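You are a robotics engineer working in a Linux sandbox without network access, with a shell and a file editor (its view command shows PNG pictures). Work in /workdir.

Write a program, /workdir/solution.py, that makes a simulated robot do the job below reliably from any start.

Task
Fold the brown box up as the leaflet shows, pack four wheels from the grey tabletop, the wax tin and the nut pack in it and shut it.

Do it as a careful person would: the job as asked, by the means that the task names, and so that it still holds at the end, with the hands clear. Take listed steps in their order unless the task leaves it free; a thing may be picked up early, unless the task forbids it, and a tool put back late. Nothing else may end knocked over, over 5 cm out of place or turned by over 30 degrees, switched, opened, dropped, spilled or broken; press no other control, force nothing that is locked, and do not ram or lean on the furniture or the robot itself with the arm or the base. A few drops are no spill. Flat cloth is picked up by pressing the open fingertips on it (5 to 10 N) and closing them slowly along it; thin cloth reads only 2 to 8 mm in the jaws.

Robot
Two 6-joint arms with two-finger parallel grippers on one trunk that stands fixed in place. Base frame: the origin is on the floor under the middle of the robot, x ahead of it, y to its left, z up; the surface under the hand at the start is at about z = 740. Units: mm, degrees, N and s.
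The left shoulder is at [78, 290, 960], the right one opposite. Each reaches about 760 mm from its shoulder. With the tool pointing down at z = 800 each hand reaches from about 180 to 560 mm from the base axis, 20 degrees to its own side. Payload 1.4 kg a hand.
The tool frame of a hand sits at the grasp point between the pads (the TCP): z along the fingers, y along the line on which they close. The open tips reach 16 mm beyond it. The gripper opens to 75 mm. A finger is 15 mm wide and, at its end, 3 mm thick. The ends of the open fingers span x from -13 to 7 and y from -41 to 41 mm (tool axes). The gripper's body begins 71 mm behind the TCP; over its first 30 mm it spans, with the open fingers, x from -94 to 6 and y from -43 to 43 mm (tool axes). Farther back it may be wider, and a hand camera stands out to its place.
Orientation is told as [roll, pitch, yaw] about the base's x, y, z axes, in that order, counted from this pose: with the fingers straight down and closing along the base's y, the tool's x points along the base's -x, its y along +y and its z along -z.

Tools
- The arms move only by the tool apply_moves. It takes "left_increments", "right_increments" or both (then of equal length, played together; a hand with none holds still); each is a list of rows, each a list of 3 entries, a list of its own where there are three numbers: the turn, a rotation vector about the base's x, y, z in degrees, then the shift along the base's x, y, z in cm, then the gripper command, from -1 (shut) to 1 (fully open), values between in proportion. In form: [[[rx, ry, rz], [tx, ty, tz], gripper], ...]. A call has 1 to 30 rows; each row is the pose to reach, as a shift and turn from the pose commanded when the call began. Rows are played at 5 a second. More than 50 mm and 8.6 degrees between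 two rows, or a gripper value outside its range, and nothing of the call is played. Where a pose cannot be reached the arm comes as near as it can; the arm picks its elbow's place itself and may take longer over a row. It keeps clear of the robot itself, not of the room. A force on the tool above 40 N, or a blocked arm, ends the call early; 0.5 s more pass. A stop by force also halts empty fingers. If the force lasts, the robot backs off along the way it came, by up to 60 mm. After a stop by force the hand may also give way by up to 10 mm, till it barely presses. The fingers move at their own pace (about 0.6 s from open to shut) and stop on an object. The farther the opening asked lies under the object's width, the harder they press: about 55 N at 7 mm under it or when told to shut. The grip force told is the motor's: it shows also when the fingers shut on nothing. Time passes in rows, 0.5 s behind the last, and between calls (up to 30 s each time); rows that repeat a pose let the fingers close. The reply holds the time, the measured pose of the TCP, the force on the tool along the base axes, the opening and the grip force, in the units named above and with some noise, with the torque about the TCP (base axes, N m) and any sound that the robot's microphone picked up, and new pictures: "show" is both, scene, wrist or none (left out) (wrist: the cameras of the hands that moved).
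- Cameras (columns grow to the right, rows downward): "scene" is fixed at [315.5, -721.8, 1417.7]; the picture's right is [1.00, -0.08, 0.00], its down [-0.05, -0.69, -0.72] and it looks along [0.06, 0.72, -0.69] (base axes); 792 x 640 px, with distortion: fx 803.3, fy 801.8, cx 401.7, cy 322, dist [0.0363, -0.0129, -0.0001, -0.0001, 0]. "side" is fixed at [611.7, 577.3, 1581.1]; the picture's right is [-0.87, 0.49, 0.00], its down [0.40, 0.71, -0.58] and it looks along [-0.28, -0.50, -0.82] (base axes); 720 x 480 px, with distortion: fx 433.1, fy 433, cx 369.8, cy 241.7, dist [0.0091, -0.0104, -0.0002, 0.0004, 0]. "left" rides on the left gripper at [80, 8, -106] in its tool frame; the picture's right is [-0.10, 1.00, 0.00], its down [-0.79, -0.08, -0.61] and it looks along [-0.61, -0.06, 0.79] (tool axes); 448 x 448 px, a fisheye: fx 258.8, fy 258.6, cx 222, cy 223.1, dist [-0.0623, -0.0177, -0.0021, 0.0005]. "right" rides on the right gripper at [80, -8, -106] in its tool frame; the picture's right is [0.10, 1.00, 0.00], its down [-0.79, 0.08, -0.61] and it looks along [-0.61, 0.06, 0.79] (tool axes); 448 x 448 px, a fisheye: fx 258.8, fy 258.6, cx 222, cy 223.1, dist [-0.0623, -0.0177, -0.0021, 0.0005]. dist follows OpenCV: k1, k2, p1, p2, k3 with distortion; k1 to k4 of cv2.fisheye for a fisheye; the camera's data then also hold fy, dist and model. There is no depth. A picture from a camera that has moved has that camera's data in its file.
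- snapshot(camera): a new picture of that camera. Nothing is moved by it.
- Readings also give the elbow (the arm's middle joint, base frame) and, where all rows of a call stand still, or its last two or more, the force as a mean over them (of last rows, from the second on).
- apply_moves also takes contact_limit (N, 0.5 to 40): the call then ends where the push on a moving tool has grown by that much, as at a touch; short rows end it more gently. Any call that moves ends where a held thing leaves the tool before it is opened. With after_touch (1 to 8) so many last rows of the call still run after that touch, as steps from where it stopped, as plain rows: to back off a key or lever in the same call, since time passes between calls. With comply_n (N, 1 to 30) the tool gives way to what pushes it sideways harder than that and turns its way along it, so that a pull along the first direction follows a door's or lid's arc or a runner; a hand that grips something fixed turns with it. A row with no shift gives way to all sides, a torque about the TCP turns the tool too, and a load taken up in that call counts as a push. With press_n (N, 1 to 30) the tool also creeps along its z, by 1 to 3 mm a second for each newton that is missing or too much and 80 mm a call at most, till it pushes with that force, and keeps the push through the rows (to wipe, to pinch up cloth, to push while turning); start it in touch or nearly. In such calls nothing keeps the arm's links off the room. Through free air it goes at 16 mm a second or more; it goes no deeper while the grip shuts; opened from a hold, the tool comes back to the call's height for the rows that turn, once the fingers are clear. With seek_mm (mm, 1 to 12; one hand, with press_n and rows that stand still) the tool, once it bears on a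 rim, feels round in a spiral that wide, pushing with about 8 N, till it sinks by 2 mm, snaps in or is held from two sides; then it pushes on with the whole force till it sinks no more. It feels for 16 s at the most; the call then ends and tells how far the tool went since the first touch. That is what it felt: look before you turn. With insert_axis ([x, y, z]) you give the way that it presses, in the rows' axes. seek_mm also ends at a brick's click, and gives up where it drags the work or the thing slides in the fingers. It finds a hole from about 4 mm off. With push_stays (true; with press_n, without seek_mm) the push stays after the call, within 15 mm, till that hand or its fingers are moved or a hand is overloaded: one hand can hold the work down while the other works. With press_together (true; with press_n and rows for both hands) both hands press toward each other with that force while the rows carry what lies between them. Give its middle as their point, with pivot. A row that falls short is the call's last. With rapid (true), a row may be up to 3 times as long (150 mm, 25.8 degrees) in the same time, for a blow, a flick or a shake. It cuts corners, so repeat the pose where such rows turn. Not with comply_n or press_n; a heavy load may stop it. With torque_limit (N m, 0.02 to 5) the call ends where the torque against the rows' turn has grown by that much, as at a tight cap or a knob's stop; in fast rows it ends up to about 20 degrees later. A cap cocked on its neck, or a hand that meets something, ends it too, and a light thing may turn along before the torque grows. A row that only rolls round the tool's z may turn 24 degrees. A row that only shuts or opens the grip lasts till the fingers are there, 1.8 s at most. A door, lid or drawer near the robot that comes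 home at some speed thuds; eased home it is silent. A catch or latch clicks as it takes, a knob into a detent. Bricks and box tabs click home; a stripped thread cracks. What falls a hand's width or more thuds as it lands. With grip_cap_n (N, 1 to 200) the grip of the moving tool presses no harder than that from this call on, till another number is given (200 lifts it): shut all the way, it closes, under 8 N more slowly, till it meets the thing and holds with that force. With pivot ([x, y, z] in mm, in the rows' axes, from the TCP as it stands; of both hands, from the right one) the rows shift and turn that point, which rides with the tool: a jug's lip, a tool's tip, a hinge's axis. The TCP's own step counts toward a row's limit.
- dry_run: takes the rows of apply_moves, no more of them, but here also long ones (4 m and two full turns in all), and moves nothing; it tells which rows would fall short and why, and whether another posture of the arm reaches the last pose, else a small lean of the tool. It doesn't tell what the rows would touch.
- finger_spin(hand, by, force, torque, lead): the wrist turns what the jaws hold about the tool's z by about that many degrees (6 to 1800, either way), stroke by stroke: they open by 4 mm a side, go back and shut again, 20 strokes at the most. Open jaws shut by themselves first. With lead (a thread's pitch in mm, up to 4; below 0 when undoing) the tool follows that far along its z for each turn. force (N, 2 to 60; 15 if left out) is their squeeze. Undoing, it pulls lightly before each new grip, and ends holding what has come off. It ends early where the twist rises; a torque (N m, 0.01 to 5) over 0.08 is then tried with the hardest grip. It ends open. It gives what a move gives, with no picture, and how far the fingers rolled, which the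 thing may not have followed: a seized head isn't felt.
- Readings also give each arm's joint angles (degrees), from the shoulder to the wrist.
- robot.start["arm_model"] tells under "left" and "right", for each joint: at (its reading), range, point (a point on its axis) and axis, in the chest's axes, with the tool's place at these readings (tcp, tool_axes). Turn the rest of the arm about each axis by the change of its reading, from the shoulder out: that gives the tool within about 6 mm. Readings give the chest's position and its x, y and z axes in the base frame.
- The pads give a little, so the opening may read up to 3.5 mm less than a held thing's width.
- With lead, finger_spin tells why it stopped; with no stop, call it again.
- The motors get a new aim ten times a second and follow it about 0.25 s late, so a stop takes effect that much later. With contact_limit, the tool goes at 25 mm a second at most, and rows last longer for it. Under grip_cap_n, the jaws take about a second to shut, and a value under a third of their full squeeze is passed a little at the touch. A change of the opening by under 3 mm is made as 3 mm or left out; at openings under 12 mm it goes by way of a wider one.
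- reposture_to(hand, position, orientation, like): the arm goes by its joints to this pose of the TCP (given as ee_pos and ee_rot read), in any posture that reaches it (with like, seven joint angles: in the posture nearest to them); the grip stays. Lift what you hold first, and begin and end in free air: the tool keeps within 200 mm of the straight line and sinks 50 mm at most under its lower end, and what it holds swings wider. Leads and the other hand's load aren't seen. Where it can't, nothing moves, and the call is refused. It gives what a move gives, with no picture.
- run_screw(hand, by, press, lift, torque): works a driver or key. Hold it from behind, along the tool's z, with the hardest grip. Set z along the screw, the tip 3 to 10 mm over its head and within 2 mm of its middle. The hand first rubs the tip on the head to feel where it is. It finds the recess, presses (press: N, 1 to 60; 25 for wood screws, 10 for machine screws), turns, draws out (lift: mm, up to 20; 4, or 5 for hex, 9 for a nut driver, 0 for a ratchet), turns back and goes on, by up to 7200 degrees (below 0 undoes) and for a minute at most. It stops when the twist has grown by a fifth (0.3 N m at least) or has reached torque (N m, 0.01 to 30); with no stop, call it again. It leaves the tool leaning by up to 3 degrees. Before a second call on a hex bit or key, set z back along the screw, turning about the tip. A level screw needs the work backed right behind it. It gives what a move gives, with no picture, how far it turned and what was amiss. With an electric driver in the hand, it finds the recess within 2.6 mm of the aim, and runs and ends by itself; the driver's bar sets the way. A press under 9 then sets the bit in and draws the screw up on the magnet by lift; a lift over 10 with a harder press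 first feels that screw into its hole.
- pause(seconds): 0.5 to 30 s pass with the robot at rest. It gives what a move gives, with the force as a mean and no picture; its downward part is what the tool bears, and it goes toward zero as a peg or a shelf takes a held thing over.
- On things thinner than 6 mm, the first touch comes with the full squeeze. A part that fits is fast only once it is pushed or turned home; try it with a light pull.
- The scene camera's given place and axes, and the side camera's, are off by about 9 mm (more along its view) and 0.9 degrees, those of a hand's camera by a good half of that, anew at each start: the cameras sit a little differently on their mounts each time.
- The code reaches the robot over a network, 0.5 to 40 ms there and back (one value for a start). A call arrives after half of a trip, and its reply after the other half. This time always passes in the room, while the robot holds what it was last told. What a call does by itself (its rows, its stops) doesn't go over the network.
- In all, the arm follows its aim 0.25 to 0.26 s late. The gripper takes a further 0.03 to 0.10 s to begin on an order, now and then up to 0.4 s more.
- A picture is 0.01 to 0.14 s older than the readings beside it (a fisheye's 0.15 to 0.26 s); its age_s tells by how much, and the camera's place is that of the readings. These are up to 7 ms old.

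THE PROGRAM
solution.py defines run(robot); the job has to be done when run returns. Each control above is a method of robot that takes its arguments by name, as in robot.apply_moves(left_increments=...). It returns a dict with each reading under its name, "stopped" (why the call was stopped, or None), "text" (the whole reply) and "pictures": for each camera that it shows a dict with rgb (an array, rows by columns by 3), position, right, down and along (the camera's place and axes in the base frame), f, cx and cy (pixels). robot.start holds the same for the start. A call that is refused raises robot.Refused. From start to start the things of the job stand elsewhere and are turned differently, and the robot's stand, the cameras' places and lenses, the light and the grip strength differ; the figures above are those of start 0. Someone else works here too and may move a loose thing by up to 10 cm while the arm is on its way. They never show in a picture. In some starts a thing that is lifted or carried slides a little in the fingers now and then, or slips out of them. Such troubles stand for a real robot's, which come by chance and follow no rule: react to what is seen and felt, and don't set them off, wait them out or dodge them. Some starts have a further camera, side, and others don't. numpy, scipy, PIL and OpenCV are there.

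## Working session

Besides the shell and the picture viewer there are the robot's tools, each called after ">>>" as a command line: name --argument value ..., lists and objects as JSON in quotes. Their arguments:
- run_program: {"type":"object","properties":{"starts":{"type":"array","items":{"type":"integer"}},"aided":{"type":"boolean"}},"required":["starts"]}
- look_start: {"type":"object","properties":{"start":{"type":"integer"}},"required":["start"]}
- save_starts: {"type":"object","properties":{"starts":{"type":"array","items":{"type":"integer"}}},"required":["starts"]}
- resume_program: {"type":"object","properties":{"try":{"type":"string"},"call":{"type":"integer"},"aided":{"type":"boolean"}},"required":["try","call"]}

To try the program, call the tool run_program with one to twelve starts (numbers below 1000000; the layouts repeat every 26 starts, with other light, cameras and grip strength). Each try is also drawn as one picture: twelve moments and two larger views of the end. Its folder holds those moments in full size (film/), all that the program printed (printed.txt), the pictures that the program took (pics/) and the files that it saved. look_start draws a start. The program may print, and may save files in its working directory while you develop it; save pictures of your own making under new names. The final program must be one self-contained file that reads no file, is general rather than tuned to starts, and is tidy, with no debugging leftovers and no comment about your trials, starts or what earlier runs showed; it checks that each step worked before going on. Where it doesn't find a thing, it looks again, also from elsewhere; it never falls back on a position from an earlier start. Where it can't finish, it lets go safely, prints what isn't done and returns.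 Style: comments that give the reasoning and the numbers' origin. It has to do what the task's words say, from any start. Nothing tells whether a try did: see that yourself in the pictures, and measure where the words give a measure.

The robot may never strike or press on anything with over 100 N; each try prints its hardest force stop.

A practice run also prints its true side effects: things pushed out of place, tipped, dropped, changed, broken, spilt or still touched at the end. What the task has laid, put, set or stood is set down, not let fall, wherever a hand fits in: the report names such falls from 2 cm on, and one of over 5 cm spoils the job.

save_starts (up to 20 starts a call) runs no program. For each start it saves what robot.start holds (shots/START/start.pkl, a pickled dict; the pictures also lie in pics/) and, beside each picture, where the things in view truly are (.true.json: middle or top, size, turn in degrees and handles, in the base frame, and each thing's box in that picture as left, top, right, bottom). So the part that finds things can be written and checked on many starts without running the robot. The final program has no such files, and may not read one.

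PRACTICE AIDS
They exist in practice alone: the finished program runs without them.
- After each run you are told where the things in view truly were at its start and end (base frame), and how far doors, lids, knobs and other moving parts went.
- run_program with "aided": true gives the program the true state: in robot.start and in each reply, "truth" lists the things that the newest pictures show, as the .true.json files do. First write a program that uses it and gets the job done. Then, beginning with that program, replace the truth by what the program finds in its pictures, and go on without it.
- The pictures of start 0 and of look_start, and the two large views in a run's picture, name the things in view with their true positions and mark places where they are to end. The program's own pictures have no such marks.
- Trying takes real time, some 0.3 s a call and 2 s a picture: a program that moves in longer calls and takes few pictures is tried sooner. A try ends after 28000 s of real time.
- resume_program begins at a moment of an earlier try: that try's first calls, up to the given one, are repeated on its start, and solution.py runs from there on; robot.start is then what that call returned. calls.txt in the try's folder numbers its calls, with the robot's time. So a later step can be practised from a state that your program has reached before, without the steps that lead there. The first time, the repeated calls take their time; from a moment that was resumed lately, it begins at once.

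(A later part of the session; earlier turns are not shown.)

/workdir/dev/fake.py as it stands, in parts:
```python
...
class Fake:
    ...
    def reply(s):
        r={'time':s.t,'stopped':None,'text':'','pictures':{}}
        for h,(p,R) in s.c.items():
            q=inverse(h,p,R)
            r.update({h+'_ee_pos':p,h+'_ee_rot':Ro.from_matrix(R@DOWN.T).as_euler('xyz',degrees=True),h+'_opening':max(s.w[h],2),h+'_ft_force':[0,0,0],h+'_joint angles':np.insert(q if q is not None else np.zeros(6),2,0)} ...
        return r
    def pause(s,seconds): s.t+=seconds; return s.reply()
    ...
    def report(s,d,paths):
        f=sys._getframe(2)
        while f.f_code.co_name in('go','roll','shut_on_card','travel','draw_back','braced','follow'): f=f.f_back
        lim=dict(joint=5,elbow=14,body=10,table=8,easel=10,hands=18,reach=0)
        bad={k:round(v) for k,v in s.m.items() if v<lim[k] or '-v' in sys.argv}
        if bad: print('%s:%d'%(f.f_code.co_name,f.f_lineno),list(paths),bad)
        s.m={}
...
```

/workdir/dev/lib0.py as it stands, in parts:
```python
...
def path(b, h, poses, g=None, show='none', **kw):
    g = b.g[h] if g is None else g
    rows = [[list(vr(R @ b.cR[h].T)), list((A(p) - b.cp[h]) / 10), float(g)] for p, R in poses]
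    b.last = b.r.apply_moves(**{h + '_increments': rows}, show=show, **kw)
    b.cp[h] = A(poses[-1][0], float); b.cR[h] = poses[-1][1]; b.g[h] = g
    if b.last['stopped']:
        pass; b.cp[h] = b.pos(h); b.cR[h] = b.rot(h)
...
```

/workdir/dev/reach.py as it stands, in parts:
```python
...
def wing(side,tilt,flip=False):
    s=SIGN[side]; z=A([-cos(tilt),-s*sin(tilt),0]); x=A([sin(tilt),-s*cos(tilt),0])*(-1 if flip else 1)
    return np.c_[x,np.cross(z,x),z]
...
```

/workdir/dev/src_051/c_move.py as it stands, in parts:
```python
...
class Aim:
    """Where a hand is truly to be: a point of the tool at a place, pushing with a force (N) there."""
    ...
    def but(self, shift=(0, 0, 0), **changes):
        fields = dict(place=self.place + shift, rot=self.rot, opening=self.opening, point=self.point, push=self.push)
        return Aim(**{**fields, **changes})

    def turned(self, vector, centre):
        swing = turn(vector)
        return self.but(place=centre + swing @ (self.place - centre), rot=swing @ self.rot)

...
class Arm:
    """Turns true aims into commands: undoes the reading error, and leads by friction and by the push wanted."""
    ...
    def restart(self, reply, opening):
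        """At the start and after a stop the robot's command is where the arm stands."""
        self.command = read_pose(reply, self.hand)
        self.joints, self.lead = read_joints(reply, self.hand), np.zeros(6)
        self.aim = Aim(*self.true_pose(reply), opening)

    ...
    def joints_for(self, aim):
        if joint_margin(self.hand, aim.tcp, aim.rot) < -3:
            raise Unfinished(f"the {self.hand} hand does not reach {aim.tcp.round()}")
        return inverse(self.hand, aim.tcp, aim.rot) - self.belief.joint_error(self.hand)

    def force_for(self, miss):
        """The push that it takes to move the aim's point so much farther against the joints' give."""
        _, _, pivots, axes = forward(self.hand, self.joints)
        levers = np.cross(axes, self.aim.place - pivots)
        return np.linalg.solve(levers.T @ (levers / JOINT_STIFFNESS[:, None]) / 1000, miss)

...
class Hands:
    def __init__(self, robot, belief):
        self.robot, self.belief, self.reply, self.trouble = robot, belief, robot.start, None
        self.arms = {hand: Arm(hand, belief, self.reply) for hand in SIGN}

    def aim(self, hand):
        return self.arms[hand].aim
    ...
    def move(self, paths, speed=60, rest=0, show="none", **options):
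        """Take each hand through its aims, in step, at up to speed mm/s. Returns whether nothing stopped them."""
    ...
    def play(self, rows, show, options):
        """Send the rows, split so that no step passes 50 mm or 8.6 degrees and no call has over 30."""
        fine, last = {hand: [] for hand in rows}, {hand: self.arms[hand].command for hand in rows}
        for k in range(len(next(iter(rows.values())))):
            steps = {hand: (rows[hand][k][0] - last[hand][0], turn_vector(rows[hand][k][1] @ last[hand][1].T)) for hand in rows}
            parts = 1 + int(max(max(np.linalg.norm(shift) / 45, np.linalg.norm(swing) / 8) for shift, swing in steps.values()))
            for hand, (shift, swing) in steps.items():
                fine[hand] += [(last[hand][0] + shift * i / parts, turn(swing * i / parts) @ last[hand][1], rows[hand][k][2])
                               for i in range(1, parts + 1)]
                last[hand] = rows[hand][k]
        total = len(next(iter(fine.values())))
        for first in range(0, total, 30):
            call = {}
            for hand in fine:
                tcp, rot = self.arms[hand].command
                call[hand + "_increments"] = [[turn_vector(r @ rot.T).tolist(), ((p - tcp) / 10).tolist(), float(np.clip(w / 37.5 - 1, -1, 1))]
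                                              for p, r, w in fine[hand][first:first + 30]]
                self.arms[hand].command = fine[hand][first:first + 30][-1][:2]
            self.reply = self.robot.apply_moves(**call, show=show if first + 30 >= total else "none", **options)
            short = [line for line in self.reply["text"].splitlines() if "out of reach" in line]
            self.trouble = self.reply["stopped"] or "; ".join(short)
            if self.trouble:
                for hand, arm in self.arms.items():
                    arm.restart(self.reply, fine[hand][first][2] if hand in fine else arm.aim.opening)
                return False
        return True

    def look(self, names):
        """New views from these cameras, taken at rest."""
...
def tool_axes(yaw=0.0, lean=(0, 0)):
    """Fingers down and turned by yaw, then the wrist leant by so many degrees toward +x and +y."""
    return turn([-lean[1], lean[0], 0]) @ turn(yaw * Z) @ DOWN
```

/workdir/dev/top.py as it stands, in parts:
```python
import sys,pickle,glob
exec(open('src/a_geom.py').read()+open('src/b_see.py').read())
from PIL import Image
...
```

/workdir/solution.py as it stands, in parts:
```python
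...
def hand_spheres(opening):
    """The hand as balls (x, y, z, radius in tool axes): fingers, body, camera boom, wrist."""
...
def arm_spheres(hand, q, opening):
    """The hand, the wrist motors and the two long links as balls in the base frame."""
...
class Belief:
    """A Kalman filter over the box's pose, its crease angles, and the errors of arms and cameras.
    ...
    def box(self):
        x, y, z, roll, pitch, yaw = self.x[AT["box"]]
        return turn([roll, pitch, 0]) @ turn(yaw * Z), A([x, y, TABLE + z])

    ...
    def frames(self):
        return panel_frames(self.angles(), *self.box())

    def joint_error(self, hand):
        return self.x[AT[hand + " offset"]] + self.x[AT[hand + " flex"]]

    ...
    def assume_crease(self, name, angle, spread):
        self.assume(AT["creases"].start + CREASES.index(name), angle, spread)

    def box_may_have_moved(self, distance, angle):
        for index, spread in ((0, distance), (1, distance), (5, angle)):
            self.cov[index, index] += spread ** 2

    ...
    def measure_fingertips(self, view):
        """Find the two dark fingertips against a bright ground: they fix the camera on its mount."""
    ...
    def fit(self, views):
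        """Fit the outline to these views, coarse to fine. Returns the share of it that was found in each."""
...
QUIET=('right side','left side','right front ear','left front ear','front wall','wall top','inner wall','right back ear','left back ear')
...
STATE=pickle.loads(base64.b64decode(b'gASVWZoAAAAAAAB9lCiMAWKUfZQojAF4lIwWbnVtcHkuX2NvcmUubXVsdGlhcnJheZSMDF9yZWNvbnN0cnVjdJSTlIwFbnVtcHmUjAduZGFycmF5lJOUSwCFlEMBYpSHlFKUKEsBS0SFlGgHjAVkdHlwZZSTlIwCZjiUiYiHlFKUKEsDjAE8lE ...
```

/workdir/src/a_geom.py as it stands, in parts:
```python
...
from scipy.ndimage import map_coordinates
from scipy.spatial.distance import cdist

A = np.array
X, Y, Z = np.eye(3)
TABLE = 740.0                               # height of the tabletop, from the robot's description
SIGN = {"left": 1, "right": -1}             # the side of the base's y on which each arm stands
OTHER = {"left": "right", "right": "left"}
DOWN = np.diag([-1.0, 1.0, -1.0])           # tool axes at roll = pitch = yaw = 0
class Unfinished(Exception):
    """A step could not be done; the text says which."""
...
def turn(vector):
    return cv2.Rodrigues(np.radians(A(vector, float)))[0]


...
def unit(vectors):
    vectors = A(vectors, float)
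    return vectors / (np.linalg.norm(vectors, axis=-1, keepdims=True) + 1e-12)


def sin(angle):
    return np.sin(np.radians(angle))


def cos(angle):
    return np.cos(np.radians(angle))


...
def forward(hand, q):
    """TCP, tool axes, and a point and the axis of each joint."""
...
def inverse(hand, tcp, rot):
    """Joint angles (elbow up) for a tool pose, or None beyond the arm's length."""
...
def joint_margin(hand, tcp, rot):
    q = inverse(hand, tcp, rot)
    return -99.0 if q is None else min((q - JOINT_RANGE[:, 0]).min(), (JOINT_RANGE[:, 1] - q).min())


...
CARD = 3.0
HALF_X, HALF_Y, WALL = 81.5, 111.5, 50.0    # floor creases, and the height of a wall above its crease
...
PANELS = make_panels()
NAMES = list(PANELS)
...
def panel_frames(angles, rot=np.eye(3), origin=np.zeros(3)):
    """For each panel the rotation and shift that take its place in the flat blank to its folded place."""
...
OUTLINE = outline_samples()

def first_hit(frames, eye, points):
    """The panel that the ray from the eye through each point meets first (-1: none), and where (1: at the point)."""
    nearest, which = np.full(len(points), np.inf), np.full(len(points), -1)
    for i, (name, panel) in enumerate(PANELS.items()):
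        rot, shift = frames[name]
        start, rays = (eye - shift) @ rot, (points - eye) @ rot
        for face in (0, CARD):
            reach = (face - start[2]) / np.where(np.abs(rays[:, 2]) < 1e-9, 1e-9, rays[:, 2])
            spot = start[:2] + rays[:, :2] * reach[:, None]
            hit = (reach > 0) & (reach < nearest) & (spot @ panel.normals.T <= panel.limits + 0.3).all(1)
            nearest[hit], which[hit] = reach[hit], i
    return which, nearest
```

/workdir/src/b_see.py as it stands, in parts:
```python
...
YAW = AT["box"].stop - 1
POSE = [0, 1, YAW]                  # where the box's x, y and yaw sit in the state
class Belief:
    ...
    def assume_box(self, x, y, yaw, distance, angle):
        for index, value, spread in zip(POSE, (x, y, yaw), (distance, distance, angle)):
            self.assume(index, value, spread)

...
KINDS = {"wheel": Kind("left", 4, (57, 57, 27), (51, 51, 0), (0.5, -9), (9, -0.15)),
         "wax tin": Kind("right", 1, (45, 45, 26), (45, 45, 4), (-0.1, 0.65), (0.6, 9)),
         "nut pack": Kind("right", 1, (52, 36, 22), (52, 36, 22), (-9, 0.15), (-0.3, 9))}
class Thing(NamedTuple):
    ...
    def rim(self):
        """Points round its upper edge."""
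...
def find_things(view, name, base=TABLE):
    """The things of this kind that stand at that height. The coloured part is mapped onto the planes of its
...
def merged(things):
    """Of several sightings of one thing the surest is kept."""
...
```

```bash
cd /workdir && python3 - <<'E'
s=open('src/a_geom.py').read()
s=s.replace("from scipy.spatial.distance import cdist\n","from scipy.spatial.distance import cdist\nfrom scipy.spatial.transform import Rotation\n")
s=s.replace('''def first_hit(''','''def rim_points(frames):
    """Points along the edges of all panels."""
    return np.vstack([np.insert(OUTLINE[OUTLINE[:, 0] == i, 1:3], 2, CARD / 2, axis=1) @ frames[name][0].T + frames[name][1]
                      for i, name in enumerate(NAMES)])


def first_hit(''')
open('src/a_geom.py','w').write(s)
s=open('src/c_move.py').read()
s=s.replace('''        self.arms = {hand: Arm(hand, belief, self.reply) for hand in SIGN}
''','''        self.arms = {hand: Arm(hand, belief, self.reply) for hand in SIGN}
        self.stopped = set()
''')
s=s.replace('''                for hand, arm in self.arms.items():
                    arm.restart(self.reply, fine[hand][first][2] if hand in fine else arm.aim.opening)
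                return False
        return True
''','''                self.stopped = set(SIGN)
                for hand, arm in self.arms.items():
                    arm.restart(self.reply, fine[hand][first][2] if hand in fine else arm.aim.opening)
                return False
        return True

    def restate(self, hand):
        """Rows count from the robot's command, which after a stop is known only roughly. A move by the joints,
        in free air and to where the hand is meant to be anyway, sets it exactly."""
        if hand in self.stopped:
            tcp, rot = self.arms[hand].command
            angles = Rotation.from_matrix(rot @ DOWN.T).as_euler("xyz", degrees=True)
            self.reply = self.robot.reposture_to(hand=hand, position=tcp.tolist(), orientation=angles.tolist(), like=self.reply[hand + "_joint angles"])
            self.stopped.remove(hand)
''')
open('src/c_move.py','w').write(s)
E
rm src/d_fold.py
cat > src/d_work.py <<'E'


# ---------------------------------------------------------------- small moves and looks

TIP = A([0.0, 0.0, 15.7])           # the middle between the fingers' ends, in tool axes
HOME = {"left": A([290.0, 220.0, 960.0]), "right": A([290.0, -380.0, 960.0])}
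HOLD = 16.0                         # N on the floor panel; twice what it takes to fold a wall
HAND_BALLS = len(hand_spheres(0)) + 5


def steps(first, last, size=10):
    return np.linspace(first, last, 2 + int(abs(last - first) / size))[1:]


def heading(hand, place):
    """The direction from the shoulder to that place."""
    return np.degrees(np.arctan2(place[1] - 300 * SIGN[hand], place[0] - 60))


def leaning(yaw, lean):
    """Fingers down, the wrist leant toward the camera's side, and all turned by yaw. The jaws stay level."""
    return turn(yaw * Z) @ turn(-lean * Y) @ DOWN


def tightness(hand, aim, obstacles, room):
    """How much clearance a pose lacks: to the joints' ends, the stretched elbow, the robot's base (which the robot
    keeps clear of below x = 163, z = 850), the leaflet's corner of the table, and the obstacles. 0 where all is free."""
    joints = inverse(hand, aim.tcp, aim.rot)
    if joints is None:
        return 999
    balls = arm_spheres(hand, joints, aim.opening)[:HAND_BALLS]
    x, y, z, radius = balls.T
    base = np.maximum(x - 163, z - 850) - radius
    leaflet = np.maximum(np.interp(y, [30, 130, 400], [600, 550, 490]) + 0.3 * (z - TABLE) - x, 30 - y) - radius
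    gap = (cdist(obstacles, balls[:, :3]) - radius).min(initial=room)
    lack = [3 * (12 - joint_margin(hand, aim.tcp, aim.rot)), 2 * (42 - joints[2]), 2 * (20 - base.min()), (10 - leaflet.min()) / 4, 3 * (room - gap)]
    return np.maximum(lack, 0).sum()


class Worker:
    def __init__(self, robot):
        self.belief = Belief()
        self.hands = Hands(robot, self.belief)
        self.fixed_cameras = [name for name in robot.start["pictures"] if name not in SIGN]

    def at(self, place, rot, opening, point=TIP, push=(0, 0, 0), panel="floor", angle=None, folds=()):
        """An aim given in the flat blank's coordinates, carried along by that panel (folded to that angle)."""
        angles = {**self.belief.angles(), **dict(folds), **({} if angle is None else {panel: angle})}
        axes, shift = panel_frames(angles, *self.belief.box())[panel]
        return Aim(axes @ A(place, float) + shift, axes @ rot, opening, point, axes @ A(push, float))

    def way(self, vector):
        return self.belief.box()[0] @ A(vector, float)

    def angle(self, crease):
        return self.belief.angles()[crease]

    def opening(self, hand):
        return self.hands.reply[hand + "_opening"]

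    def miss(self, hand):
        """From where the hand is to where it is meant to be."""
        aim = self.hands.aim(hand)
        return aim.place - self.hands.place(hand, aim.point)

    def go(self, hand, *aims, **options):
        self.both({hand: list(aims)}, **options)

    def both(self, paths, yielding=False, **options):
        """Card that yields between the jaws is taken for a lost load and stops the call: then go on to the last aims."""
        for _ in range(4):
            if self.hands.move(paths, **options):
                return
            if not (yielding and "left the tool" in self.hands.trouble):
                break
            paths = {hand: path[-1:] for hand, path in paths.items()}
        raise Unfinished("a move was stopped: " + self.hands.trouble)

    def travel(self, hand, goal, *then, height=None, **options):
        """Through free air by the joints, which never leaves the arm's reach, arching up to that height or over the box."""
        height = rim_points(self.belief.frames())[:, 2].max() + 70 if height is None else TABLE + height
        start = self.hands.aim(hand)
        first, last = self.hands.arms[hand].joints_for(start), self.hands.arms[hand].joints_for(goal)
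        route = []
        for share in np.linspace(0, 1, 3 + int(np.abs(last - first).max() / 5))[1:-1]:
            tcp, rot = forward(hand, first + share * (last - first) + self.belief.joint_error(hand))[:2]
            lift = min(height, *(end.tcp[2] + 2 * np.linalg.norm((tcp - end.tcp)[:2]) for end in (start, goal))) - tcp[2]
            while lift > 0 and joint_margin(hand, tcp + lift * Z, rot) < 0:
                lift -= 5
            route.append(Aim(tcp + max(lift, 0) * Z, rot, start.opening + share * (goal.opening - start.opening)))
        self.go(hand, *route, goal, *then, speed=200, **options)

    def draw_back(self, hand, distance=50, opening=None):
        """Take the push off, open to that width and draw back along the fingers."""
        aim = self.hands.aim(hand).but(push=0 * Z)
        aim = aim if opening is None else aim.but(opening=opening)
        self.go(hand, aim, *[aim] * (opening is not None), aim.but(-distance * aim.rot[:, 2]), speed=120, yielding=True)

    def go_home(self, hand):
        if np.linalg.norm(self.hands.aim(hand).tcp - HOME[hand]) > 1:
            self.travel(hand, Aim(HOME[hand], DOWN, 75), grip_cap_n=200)
        self.hands.restate(hand)

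    def withdraw(self, hand, distance=50, opening=None):
        self.draw_back(hand, distance, opening)
        self.go_home(hand)

    def let_go(self):
        """After a mishap: open a little, draw back along the fingers and go home, the right hand first."""
        for hand in ("right", "left"):
            for _ in range(3):
                try:
                    if np.linalg.norm(self.hands.aim(hand).tcp - HOME[hand]) > 30:
                        self.draw_back(hand, 60, min(75, self.opening(hand) + 20))
                    self.go_home(hand)
                    break
                except Unfinished as trouble:
                    print(f"while the {hand} hand let go, {trouble}")

    def touch(self, hand, aim):
        """Come down on the aim's place and only then push: a blow at speed would stop the arm."""
        free = aim.but(push=0 * Z)
        self.travel(hand, free.but(70 * Z), free.but(12 * Z))
        self.go(hand, free.but(-4 * Z), speed=20)
        self.go(hand, aim.but(-Z))

    # ----- looking

    def look_from(self, hand, aim, **options):
        self.travel(hand, aim, rest=2, show="wrist", **options)
        return self.hands.look([hand])[0]

    def look_at(self, hand, target, height=170):
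        """Point the fingers at the target from the shoulder's side, as near as the box and the other hand allow."""
        other, yaw = OTHER[hand], heading(hand, target)
        obstacles = np.vstack([rim_points(self.belief.frames()), arm_spheres(other, self.hands.arms[other].joints, 75)[:, :3]])
        aims = [Aim(target, leaning(yaw + more, lean), 75, (height + rise) / cos(lean) * Z)
                for rise in (0, 60, 120) for more in (0, 35, -35) for lean in (22, 8, 35)]
        return self.look_from(hand, min(aims, key=lambda aim: tightness(hand, aim, obstacles, 60)))

    def observe(self, hands=(), creases=(), moved=(8, 3)):
        """Find the box anew with the fixed cameras and with these hands, which are free."""
        views = self.hands.look(self.fixed_cameras)
        for hand in hands:
            views.append(self.look_at(hand, self.belief.box()[1]))
            self.go_home(hand)
        self.belief.box_may_have_moved(*moved)
        return self.belief.track(views, creases)

    def survey(self):
        """Find the flat blank, and measure each arm's errors on it in three postures."""
        self.both({hand: [Aim([330, s * 150, 980], tool_axes(-s * 20), 75)] for hand, s in SIGN.items()}, speed=150, rest=2, show="both")
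        views = self.hands.look(SIGN)
        for view in views:
            self.belief.measure_fingertips(view)
            self.go_home(view.name)
        views += self.hands.look(self.fixed_cameras)
        self.belief.assume_box(400, 0, 0, 30, 6)        # the search goes out from the middle of the table
        if self.belief.track(views, distance=300, angle=60) < 0.5:
            raise Unfinished("the flat box was not found")
        for hand, s in SIGN.items():
            for place, yaw, lean in (((60, s * 20, 110), -s * 60, (0, 0)), ((50, s * 90, 90), s * 20, (0, s * 25)), ((110, s * 40, 130), 0, (-15, 0))):
                aim = self.at(place, tool_axes(yaw, lean), 75, (0, 0, 0))
                inward = -turn(heading(hand, aim.place) * Z) @ X
                aims = [aim.but(shift * inward) for shift in range(0, 300, 20)]
                view = self.look_from(hand, min(aims, key=lambda aim: tightness(hand, aim, np.zeros((0, 3)), 0)))
                self.belief.measure_fingertips(view)
                self.belief.fit([view])
            self.go_home(hand)
E
cat > src/e_pack.py <<'E'


# ---------------------------------------------------------------- moving the wheels, the tin and the pack

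HOVER = 70 * Z          # a thing lifted so far clears the walls by 20 mm
GRIP_LEAN = 20          # a finger has one straight and one 45 degree edge; leant so, it is narrow both ways
# Beside the room that the box sweeps while it is folded, and within easy reach.
PARKING = {"left": [(x, y) for x in range(290, 451, 20) for y in range(240, 401, 20)],
           "right": [(x, y) for x in range(290, 391, 20) for y in (-410, -430)]}
# In the box (inside: x -73.5 to 77, y +-110): the wings need 6 mm along the sides, the flap 4 mm along the front
# wall, and a finger 15 mm beside each thing. Name, x, y and the hand's yaw.
PACKING = [("wheel", 36, -58, 0), ("wheel", -32, -58, 0), ("wheel", 36, 58, 0), ("wheel", -32, 58, 0),
           ("wax tin", -27, 0, 90), ("nut pack", 36, 0, 90)]


def gripping(place, yaw, lean, opening):
    """The fingers' ends 9 mm above the underside of a thing that stands there."""
    rot = leaning(yaw, lean)
    return Aim(place, rot, opening, TIP - 9 * rot[2])


def in_the_way(thing):
    x, y, _ = thing.place
    return y < 225 if KINDS[thing.name].hand == "left" else y > np.interp(x, [400, 480], [-380, -420])


class Packer(Worker):
    def in_box(self, place):
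        rot, origin = self.belief.box()
        return (place - origin) @ rot

    def sight(self, views):
        return [thing for view in views for name in KINDS for thing in find_things(view, name)]

    def search(self, hand, enough):
        """Look over that hand's side of the table, from one place after another, till enough is seen."""
        s, things = SIGN[hand], []
        for x, y in ((400, 250 * s - 50), (300, 300 * s - 50), (520, 200 * s - 50), (380, -30), (400, 420 * s)):
            things += self.sight([self.look_at(hand, A([x, y, TABLE]), 220)])
            if not enough(merged(things)):
                things += self.sight(self.hands.look(self.fixed_cameras))
            if enough(merged(things)):
                return merged(things)
        raise Unfinished(f"not all things for the {hand} hand were found")

    def obstacles(self, things, but):
        rims = [thing.rim() for thing in things if np.linalg.norm(thing.place - but.place) > 25]
        return np.vstack([rim_points(self.belief.frames()), *rims])

    def plan_grip(self, thing, things, leans, lengthwise=False):
        """The tightness, yaw and lean of the roomiest grip on a thing."""
        hand, (length, width, _) = KINDS[thing.name].hand, KINDS[thing.name].size
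        natural, obstacles = heading(hand, thing.place), self.obstacles(things, thing)
        yaws = np.arange(0, 360, 10) if length == width else thing.yaw + 90 + np.arange(0, 360, 180 if lengthwise else 90)
        opening = 75 if np.abs(self.in_box(thing.place)[:2] / [HALF_X, HALF_Y]).max() > 1 else length + 12
        return min((tightness(hand, gripping(thing.place, yaw, lean, opening), obstacles, 10) + (1 - cos(yaw - natural)) + lean / 20, yaw, lean, opening)
                   for yaw in yaws for lean in leans)

    def pick(self, thing, things, leans, lengthwise=False):
        """Hover over a thing, look again and take it. Returns the hand's lean, and its yaw less the thing's."""
        hand, size = KINDS[thing.name].hand, KINDS[thing.name].size
        for _ in range(3):
            _, yaw, lean, opening = self.plan_grip(thing, things, leans, lengthwise)
            seen = self.sight([self.look_from(hand, gripping(thing.place, yaw, lean, opening).but(HOVER), height=100)])
            near = [other for other in seen if other.name == thing.name and np.linalg.norm(other.place - thing.place) < 40]
            if not near:
                raise Unfinished(f"the {thing.name} is no longer where it was seen")
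            expected, thing, things = thing, merged(near)[0], merged(seen + things)
            swing = 0 if size[0] == size[1] else (thing.yaw - expected.yaw + 90) % 180 - 90
            if np.linalg.norm(thing.place - expected.place) < 15 and abs(swing) < 15 and thing.doubt < 5:
                break
        grip = gripping(thing.place, yaw + swing, lean, opening)
        self.go(hand, grip.but(35 * Z), speed=100)
        self.go(hand, grip, speed=30, rest=1)
        if self.miss(hand)[2] < -5:
            raise Unfinished(f"a finger landed on something beside the {thing.name}")
        self.go(hand, grip.but(opening=0), grip_cap_n=25, rest=5)
        self.go(hand, grip.but(HOVER, opening=0), speed=100)
        if not size[1] - 7 < self.opening(hand) < size[0] + 3:
            raise Unfinished(f"the {thing.name} is not between the jaws")
        return lean, yaw + swing - thing.yaw

    def set_down(self, hand, aim):
        """Lower what the hand holds till it stands, and leave it. Returns how much too high it stood."""
        self.go(hand, aim.but(HOVER), aim.but(35 * Z), speed=100)
        self.go(hand, aim.but(-2 * Z), speed=30, rest=1)
        short, free = -self.miss(hand)[2], aim.but(place=self.hands.place(hand, aim.point), opening=self.opening(hand) + 10)
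        self.go(hand, free, rest=2)
        self.go(hand, free.but(HOVER), speed=100, rest=2, show="wrist")
        return short

    def park(self, thing, things):
        """Move a thing to the nearest free place at the side. The pack is left lengthwise between the jaws of an unturned hand."""
        hand, (length, width, _) = KINDS[thing.name].hand, KINDS[thing.name].size
        others = A([other.place for other in things if other is not thing] + [np.zeros(3)])
        places = np.insert(A(PARKING[hand], float), 2, TABLE, axis=1)
        place = places[np.argmin(np.linalg.norm(places - thing.place, axis=1) + 20 * np.maximum(90 - cdist(places, others).min(1), 0))]
        lean, twist = self.pick(thing, things, (GRIP_LEAN, 32))
        best = heading(hand, place) + (0 if length == width or abs(sin(twist)) > 0.7 else -90 * SIGN[hand])
        aims = [gripping(place, best + more, lean, 75) for more in sorted(range(-120, 121, 15), key=abs)]
        aim = min(aims, key=lambda aim: tightness(hand, aim, self.obstacles(things, thing), 10)).but(opening=0)
        self.travel(hand, aim.but(HOVER), height=100)
        self.set_down(hand, aim)

    def clear_table(self):
        """Put the things aside that lie where the box is folded, or so far off that the hand must lean to reach them."""
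        for hand in SIGN:
            names = [name for name, kind in KINDS.items() if kind.hand == hand]
            for _ in range(12):
                things = self.search(hand, lambda seen: sum(thing.name in names for thing in seen) == sum(KINDS[name].count for name in names))
                awkward = [thing for thing in things if thing.name in names and (in_the_way(thing) or self.plan_grip(thing, [], [GRIP_LEAN], True)[0] > 10)]
                if not awkward:
                    break
                try:
                    self.park(min(awkward, key=lambda thing: self.plan_grip(thing, things, (GRIP_LEAN, 32))[0]), things)
                except Unfinished as trouble:
                    self.recover(trouble)
            else:
                raise Unfinished("the table could not be cleared for folding")
            self.go_home(hand)

    def recover(self, trouble):
        print("trying again, since", trouble)
        self.let_go()

    def is_packed(self, thing, number=None):
        """Whether it lies at one of the places meant for its kind, or at that one."""
        return any(name == thing.name and np.linalg.norm(self.in_box(thing.place)[:2] - [x, y]) < 12
                   for name, x, y, _ in (PACKING if number is None else PACKING[number:number + 1]))

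    def pack_one(self, number):
        name, x, y, yaw = PACKING[number]
        hand = KINDS[name].hand

        def loose(things):
            return [thing for thing in things if thing.name == name and not self.is_packed(thing)]

        things = self.search(hand, loose)
        cost, thing = min(((self.plan_grip(thing, things, [GRIP_LEAN], True)[0], thing) for thing in loose(things)), key=lambda pair: pair[0])
        if cost > 40:
            self.park(thing, things)
            return False
        self.pick(thing, things, [GRIP_LEAN], True)
        aim = gripping(self.at((x, y, CARD), DOWN, 0).place, self.belief.x[YAW] + yaw, GRIP_LEAN, 0)
        view = self.look_from(hand, aim.but(HOVER), height=100)
        self.belief.box_may_have_moved(2, 0.5)
        self.belief.track([view])
        # The thing may have slid in the fingers: aim with its middle as the camera sees it now.
        expected = self.hands.place(hand, aim.point)
        slid = [held.place - expected for held in find_things(view, name, expected[2]) if held.doubt < 4 and np.linalg.norm(held.place - expected) < 20]
        aim = aim.but(place=self.at((x, y, CARD), DOWN, 0).place, point=aim.point + sum(slid[:1], np.zeros(3)) @ aim.rot)
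        short = self.set_down(hand, aim)
        return short < 12 and any(self.is_packed(thing, number) for thing in self.sight(self.hands.look([hand])))

    def pack(self):
        for number, (name, _, _, _) in enumerate(PACKING):
            self.go_home(OTHER[KINDS[name].hand])
            for _ in range(5):
                try:
                    if self.pack_one(number):
                        break
                except Unfinished as trouble:
                    self.recover(trouble)
            else:
                raise Unfinished(f"a {name} could not be packed")
        self.go_home("right")
E
cat > src/f_fold.py <<'E'


# ---------------------------------------------------------------- folding

WORK_PLACE = (385, -55, 0)          # x, y, yaw: both hands reach all round a box here, and stay clear of the leaflet
WRIST_TILT = {"left": 28, "right": 14}      # toward the robot: lets the wrist lean far over the box


def easy_axes(hand, place, yaw=0.0, outward=0.0):
    """Fingers down, but leant toward the shoulder where the arm would else be stretched out."""
    inward = unit([60 - place[0], 300 * SIGN[hand] - place[1]])
    for lean in range(0, 50, 5):
        rot = tool_axes(yaw, lean * inward + [0, SIGN[hand] * outward])
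        joints = inverse(hand, place - rot @ TIP, rot)
        if joints is not None and joints[2] > 45:
            break
    return rot


class Folder(Worker):
    def press(self, hand, x, y, force=HOLD):
        """Hold the box down with shut fingers."""
        spot = self.at((x, y, CARD), DOWN, 0, push=-force * Z)
        spot = spot.but(rot=easy_axes(hand, spot.place, outward=22))
        self.touch(hand, spot.but(point=TIP + X * (6.7 if spot.rot[2, 0] < 0 else -13)))

    def braced(self, hand, *aims, hold=-HOLD * Z, **options):
        """Move one hand while the other, which holds the box, leans against its push."""
        holder = self.hands.aim(OTHER[hand])
        paths = {hand: list(aims)}
        if hold is not None:
            paths[OTHER[hand]] = [holder.but(push=hold - aim.push * [1, 1, 0]) for aim in aims]
        self.both(paths, **options)

    def follow(self, hand, aims, most=14, **options):
        """Go through the aims against springy card, adding to their push what each miss shows to be lacking."""
        extra = np.zeros(3)
        for aim in aims:
            for _ in range(4):
                push = aim.push + extra
                push *= min(1, most / (np.linalg.norm(push) + 1e-9))
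                self.braced(hand, aim.but(push=push), yielding=True, **options)
                extra = push - aim.push + np.clip(0.7 * self.hands.arms[hand].force_for(self.miss(hand)), -2, 2)
                if np.linalg.norm(self.miss(hand)) < 6:
                    break

    def pinch(self, hand, what, thickness=CARD, anchor=True):
        """Shut the jaws, check that they hold card, and take the place where the hand has come to rest as its aim."""
        aim = self.hands.aim(hand).but(opening=0)
        self.go(hand, aim, rest=3, yielding=True)
        if not 0.3 * thickness < self.opening(hand) < thickness + 3:
            raise Unfinished(f"the {hand} hand missed the {what}")
        if anchor:
            self.go(hand, aim.but(place=self.hands.place(hand, aim.point)))

    def roll(self, hand, crease, start, end, push=-3 * Z, **options):
        """Swing the pinched card about its crease. The slight push keeps the crease on the table."""
        axes, shift = self.belief.frames()[crease]
        axis, pivot = axes @ PANELS[crease].axis, axes @ PANELS[crease].pivot + shift
        aim = self.hands.aim(hand).but(push=push)
        self.go(hand, *[aim.turned(axis * (angle - start), pivot) for angle in steps(start, end)], **options)

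    # ----- moving the box

    def is_near(self, pose, distance=18, angle=5):
        return (np.abs(self.belief.x[POSE] - pose) < [distance, distance, angle]).all()

    def carry_box(self, hand, pose, push=0 * Z):
        """Slide the box to that x, y and yaw with the hand that holds it."""
        change = pose - self.belief.x[POSE]
        aim, middle = self.hands.aim(hand).but(push=push), self.belief.box()[1]
        self.go(hand, *[aim.turned(change[2] * share * Z, middle).but(share * change * [1, 1, 0]) for share in steps(0, 1, 0.13)], rest=1)
        self.belief.x[POSE] += change

    def drag_blank(self):
        """The open fingertips hold better on the card than the card on the table (friction 0.55), so they can slide and turn it."""
        middle = self.at((0, 0, CARD), DOWN, 75).place
        hand = "right" if middle[1] < 0 else "left"
        spot = Aim(middle, leaning(heading(hand, middle), 15), 75, TIP + 6.7 * X, -9 * Z)
        way = (WORK_PLACE - self.belief.x[POSE]) * [1, 1, 0]
        self.touch(hand, spot)
        self.carry_box(hand, WORK_PLACE, spot.push + 0.55 * 9 * way / max(np.linalg.norm(way), 25))
        self.go(hand, self.hands.aim(hand).but(place=self.hands.place(hand, spot.point), push=spot.push))
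        self.withdraw(hand)

    def tip_box(self, hand, angle, x):
        """Pitch the box about a line across it, by the pinched wall. Returns the aims that lower it again."""
        aim = self.hands.aim(hand).but(push=0 * Z)
        aims = [aim.turned(self.way(Y) * a, self.at((x, 0, 0), DOWN, 0).place) for a in np.linspace(0, angle, 4)]
        self.go(hand, *aims, rest=1)
        return aims[::-1]

    def hold_front(self, flipped, y, height=16):
        """The double front wall is a rigid handle for the whole box. The wrist's range lets the left hand
        hold it at yaws of 60 to -55 degrees, and flipped at -20 to -200."""
        grip = self.at((-HALF_X + CARD, y, height), tool_axes(90 if flipped else -90), 40)
        self.travel("left", grip.but(70 * Z), grip.but(40 * Z), height=125)
        self.go("left", grip)
        self.pinch("left", "front wall", 10)

    def take_box_to(self, pose):
        """Bring the box there and go on holding it, bearing down as if on the floor panel behind the front wall."""
        if self.belief.x[YAW] > -30:
            self.hold_front(False, 25)
            self.carry_box("left", (350, 15, -50))
            self.withdraw("left", 70, 35)
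            self.observe(["left"])
        self.hold_front(True, -68)
        self.carry_box("left", pose)
        self.observe(["right"])

    def bear_down(self):
        """The hand on the front wall presses as if on the floor panel behind it."""
        aim, spot = self.hands.aim("left"), self.at((-35, -25, 16), DOWN, 0).place
        self.go("left", aim.but(place=spot, point=(spot - aim.tcp) @ aim.rot, push=-HOLD * Z))

    # ----- the sides

    def side_pinch(self, side, angle, opening, x=0, depth=25, tilt=None):
        """The fingers astride a side wall, their ends so far down from its upper edge."""
        s = SIGN[side]
        rot = turn(-s * 90 * X) @ turn(-(WRIST_TILT[side] if tilt is None else tilt) * Y) @ DOWN
        return self.at((x, s * (HALF_Y + WALL - depth), CARD / 2), rot, opening, panel=side + " side", angle=angle)

    def take_side(self, side, **where):
        self.travel(side, self.side_pinch(side, None, 36, depth=-25, **where))
        self.go(side, self.side_pinch(side, None, 36, **where))
        self.pinch(side, side + " side")

    def set_side(self, side, start):
        """Card keeps about 0.6 of the angle to which it was held, so the wall is folded over till its ears touch."""
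        self.roll(side, side + " side", start, 140, rest=40)
        self.roll(side, side + " side", 140, 85, 0 * Z)
        self.withdraw(side, opening=30)
        self.belief.assume_crease(side + " side", 82, 3)

    def lift_back_ear(self):
        """No finger gets under flat card. But a finger's corner, pushed on the cut edge of the small
        back ear, lifts it by friction; the ear then stays up by some 20 degrees."""
        rot = turn(14.6 * Z) @ turn(12 * X) @ turn(-5 * Y) @ DOWN        # one corner of one finger leads
        corner, edge, out = A([6.7, -20, 15.7]), A([124.2, -154, 0]), A([0.447, -0.894, 0])

        def on_ear(gap, push, angle=0, rise=0):
            aim = self.at(edge + gap * out, DOWN, 40, corner, push, "right back ear", angle)
            return aim.but(rise * Z, rot=self.way(rot))

        self.travel("right", on_ear(10, 0 * Z, rise=40), on_ear(6, 0 * Z, rise=8))
        self.go("right", on_ear(3, -Z), speed=25)
        self.go("right", on_ear(-3, -5.5 * out - Z), speed=10)
        self.go("right", *[on_ear(-3, -5.5 * out + Z * min(2, a / 12), a, 1.5 + min(4, a / 6)) for a in steps(0, 48, 8)], speed=50, rest=8)
        self.go("right", self.hands.aim("right").but(self.way([6, -25, -5]), push=0 * Z))
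        self.belief.assume_crease("right back ear", 20, 8)

    def raise_right_side(self):
        """The lower finger goes under the raised ear. Shutting the jaws on it swings the side up."""
        rot, corner = turn(45 * X) @ DOWN, A([6.7, -27.5, 15.7])
        self.travel("right", self.at((104, -178, 30), rot, 55, corner), self.at((104, -170, 6), rot, 55, corner), height=40)
        self.go("right", self.at((104, -146, 5), rot, 55, corner), speed=30)
        self.go("right", self.at((104, -142, 7), rot, 40, A([6.7, -20, 15.7])), self.side_pinch("right", 45, 0, 111, 22, 0), speed=30, yielding=True)
        self.pinch("right", "right back ear")
        self.withdraw("left")
        self.roll("right", "right side", 45, 90, rest=8)
        self.roll("right", "right side", 90, 50, 0 * Z)
        self.draw_back("right", opening=30)
        self.belief.assume_crease("right side", 45, 6)
        self.belief.assume_crease("right back ear", 5, 8)

    def fold_right_side(self):
        if self.angle("right side") < 25:
            self.press("left", 0, 20)
            if self.angle("right back ear") < 15:
                self.lift_back_ear()
            self.raise_right_side()
            self.observe(["right"], ["right side"])
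        self.take_side("right")
        self.set_side("right", self.angle("right side"))

    def raise_left_side(self):
        """The right hand tips the blank's front up, so that the left hand's lower finger gets under the left side."""
        self.take_side("right")
        if not self.is_near(WORK_PLACE):
            self.carry_box("right", WORK_PLACE)
            self.observe(["left"])
        lower = self.tip_box("right", 10, 150)
        rot, corner = self.way(np.eye(3)).T @ self.side_pinch("left", 45, 0).rot, A([6.7, 37.5, 15.7])
        self.travel("left", self.at((-45, 215, 60), rot, 75, corner), self.at((-45, 190, 7), rot, 75, corner))
        self.go("left", self.at((-45, 140, 6), rot, 75, corner))
        self.go("right", *lower)
        self.go("left", self.side_pinch("left", 45, 0, -35), speed=30, yielding=True)
        self.pinch("left", "left side")
        self.withdraw("right", opening=30)
        self.belief.assume_crease("left side", 45, 6)

    def fold_left_side(self):
        if self.angle("left side") < 25:
            self.raise_left_side()
        else:
            self.take_side("left")
        self.set_side("left", self.angle("left side"))

    # ----- the ears

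    def fold_ear(self, side, end):
        """The inner finger sweeps the ear round, then the jaws fold it nearly flat against its wall."""
        s, name = SIGN[side], f"{side} {end} ear"
        ahead = 1 if end == "back" else -1
        if end == "back" and not self.is_near((345, -85, 0), 25, 8):
            self.hold_front(False, 25)
            self.carry_box("left", (345, -85, 0))
            self.withdraw("left", 70, 35)
            self.observe(SIGN)
        rot = self.side_pinch(side, None, 0, tilt=10 if end == "back" else 5).rot

        def against(angle, opening, gap=0):
            # A finger touches the ear's upper edge 15 mm behind its end, with its straight or its sloping side.
            point = (6.7 if end == "back" else -28, -s * (opening / 2 + 2), 0.7)
            return self.at((ahead * (78.5 + 40), s * 159, -2 - gap), DOWN, opening, point, panel=name, angle=angle).but(rot=rot)

        def closing(angle):
            return against(angle, min(70, 6 + 40 * sin(angle) + (162 - angle)))

        start = self.angle(name)
        self.press(OTHER[side], 10, -s * 50, 10)
        self.travel(side, against(start, 70, 12).but(45 * Z), against(start, 70, 12), height=130)
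        self.go(side, *[against(a, 70) for a in steps(start, 130)], *map(closing, steps(130, 162)), speed=80, rest=25, yielding=True)
        self.go(side, *map(closing, steps(162, 80)), speed=120, yielding=True)
        self.go(side, self.hands.aim(side).but(45 * Z), speed=120)
        self.belief.assume_crease(name, 86, 6)
        self.withdraw(OTHER[side])
        self.go_home(side)

    # ----- the front wall

    def on_front_flap(self, wall, top, inner, lean, opening, force, reach=172, y=25):
        """The left hand's farther fingertip on the outside of the inner wall, with the three creases at these angles."""
        axes, shift = panel_frames({"front wall": wall, "wall top": top, "inner wall": inner})["inner wall"]
        corner = np.interp(wall + top + inner, [160, 200], [3, 0])
        return self.at(axes @ A([-reach, y, 0]) + shift, tool_axes(-90, (-lean, 0)), opening, (0, opening / 2 + corner, TIP[2]), force * axes[:, 2])

    def raise_front_wall(self):
        self.take_side("right", x=15, tilt=-20)
        self.roll("right", "right side", self.angle("right side"), 93, 0 * Z)
        self.belief.assume_crease("right side", 92, 2)
        self.carry_box("right", (430, -70, -50))
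        self.observe(["left"])
        held = self.hands.aim("right")
        self.tip_box("right", 9, 150)
        low = self.at((-155, 25, 14), tool_axes(-90, (-45, 0)), 0)
        self.travel("left", low.but(self.way([-50, 0, 60])), low.but(self.way([-45, 0, 3])))
        self.go("left", low)
        under = self.on_front_flap(14, 7, 6, 45, 0, 2.5, 152)
        self.both({"right": [held.but(push=-5 * Z - under.push * [1, 1, 0])], "left": [under]}, speed=40)
        self.braced("left", under)
        self.braced("left", *[self.on_front_flap(angle, 8, 7, 45, max(0, angle - 45), 3.5, 158) for angle in steps(14, 88)])
        for name, angle in (("front wall", 89), ("wall top", 6), ("inner wall", 5), ("left front ear", 90), ("right front ear", 90)):
            self.belief.assume_crease(name, angle, 3)
        self.belief.box_may_have_moved(6, 2)
        self.belief.fit(self.hands.look([*self.fixed_cameras, "left"]))

    def roll_front_wall(self):
        def bent(bend):
            top = min(max(bend - 15, bend / 2), 98)
            lean = np.interp(bend, [20, 45, 80, 110, 125], [45, 35, 18, 5, 0])
            tip = self.on_front_flap(90, top, bend - top, lean, 0, 0, 173)
            span = (tip.place - self.at((-HALF_X - CARD / 2, 0, 0), DOWN, 0).place) @ self.way(X)
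            aim = self.on_front_flap(90, top, bend - top, lean, span / cos(lean) + np.interp(bend, [30, 85, 110], [30, 5, 0]),
                                     np.interp(bend, [12, 36], [3, 7]), 173)
            return aim.but(push=aim.push + self.way(X) * max(0, 3.5 - aim.push @ self.way(X)))

        def astride(opening, height, down):
            return self.at((-HALF_X - CARD / 2, 25, height), tool_axes(-90), opening, (0, -opening / 2, TIP[2]), (2, 0, -down))

        self.roll("right", "right side", 93, 89, -5 * Z)
        self.follow("left", map(bent, range(12, 121, 12)))
        self.follow("left", [astride(36, 24, 8), astride(32, 15, 8)], most=18)
        for opening in (24, 16, 0):
            self.braced("left", astride(max(opening, 9), 17, 4).but(opening=opening), yielding=True, rest=3)
        aim = self.hands.aim("left")
        self.go("left", aim, grip_cap_n=14, rest=5, yielding=True)
        self.go("left", aim.but(push=-28 * Z), rest=8, yielding=True)
        self.go("left", aim.but(push=-2 * Z), grip_cap_n=200, rest=2, yielding=True)
        for name, angle in (("front wall", 90), ("wall top", 85), ("inner wall", 95), ("right side", 88), ("left side", 88)):
            self.belief.assume_crease(name, angle, 2)

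    def fold_front_wall(self):
        self.raise_front_wall()
        self.roll_front_wall()
        self.withdraw("right", opening=30)
        self.draw_back("left", 70, 35)
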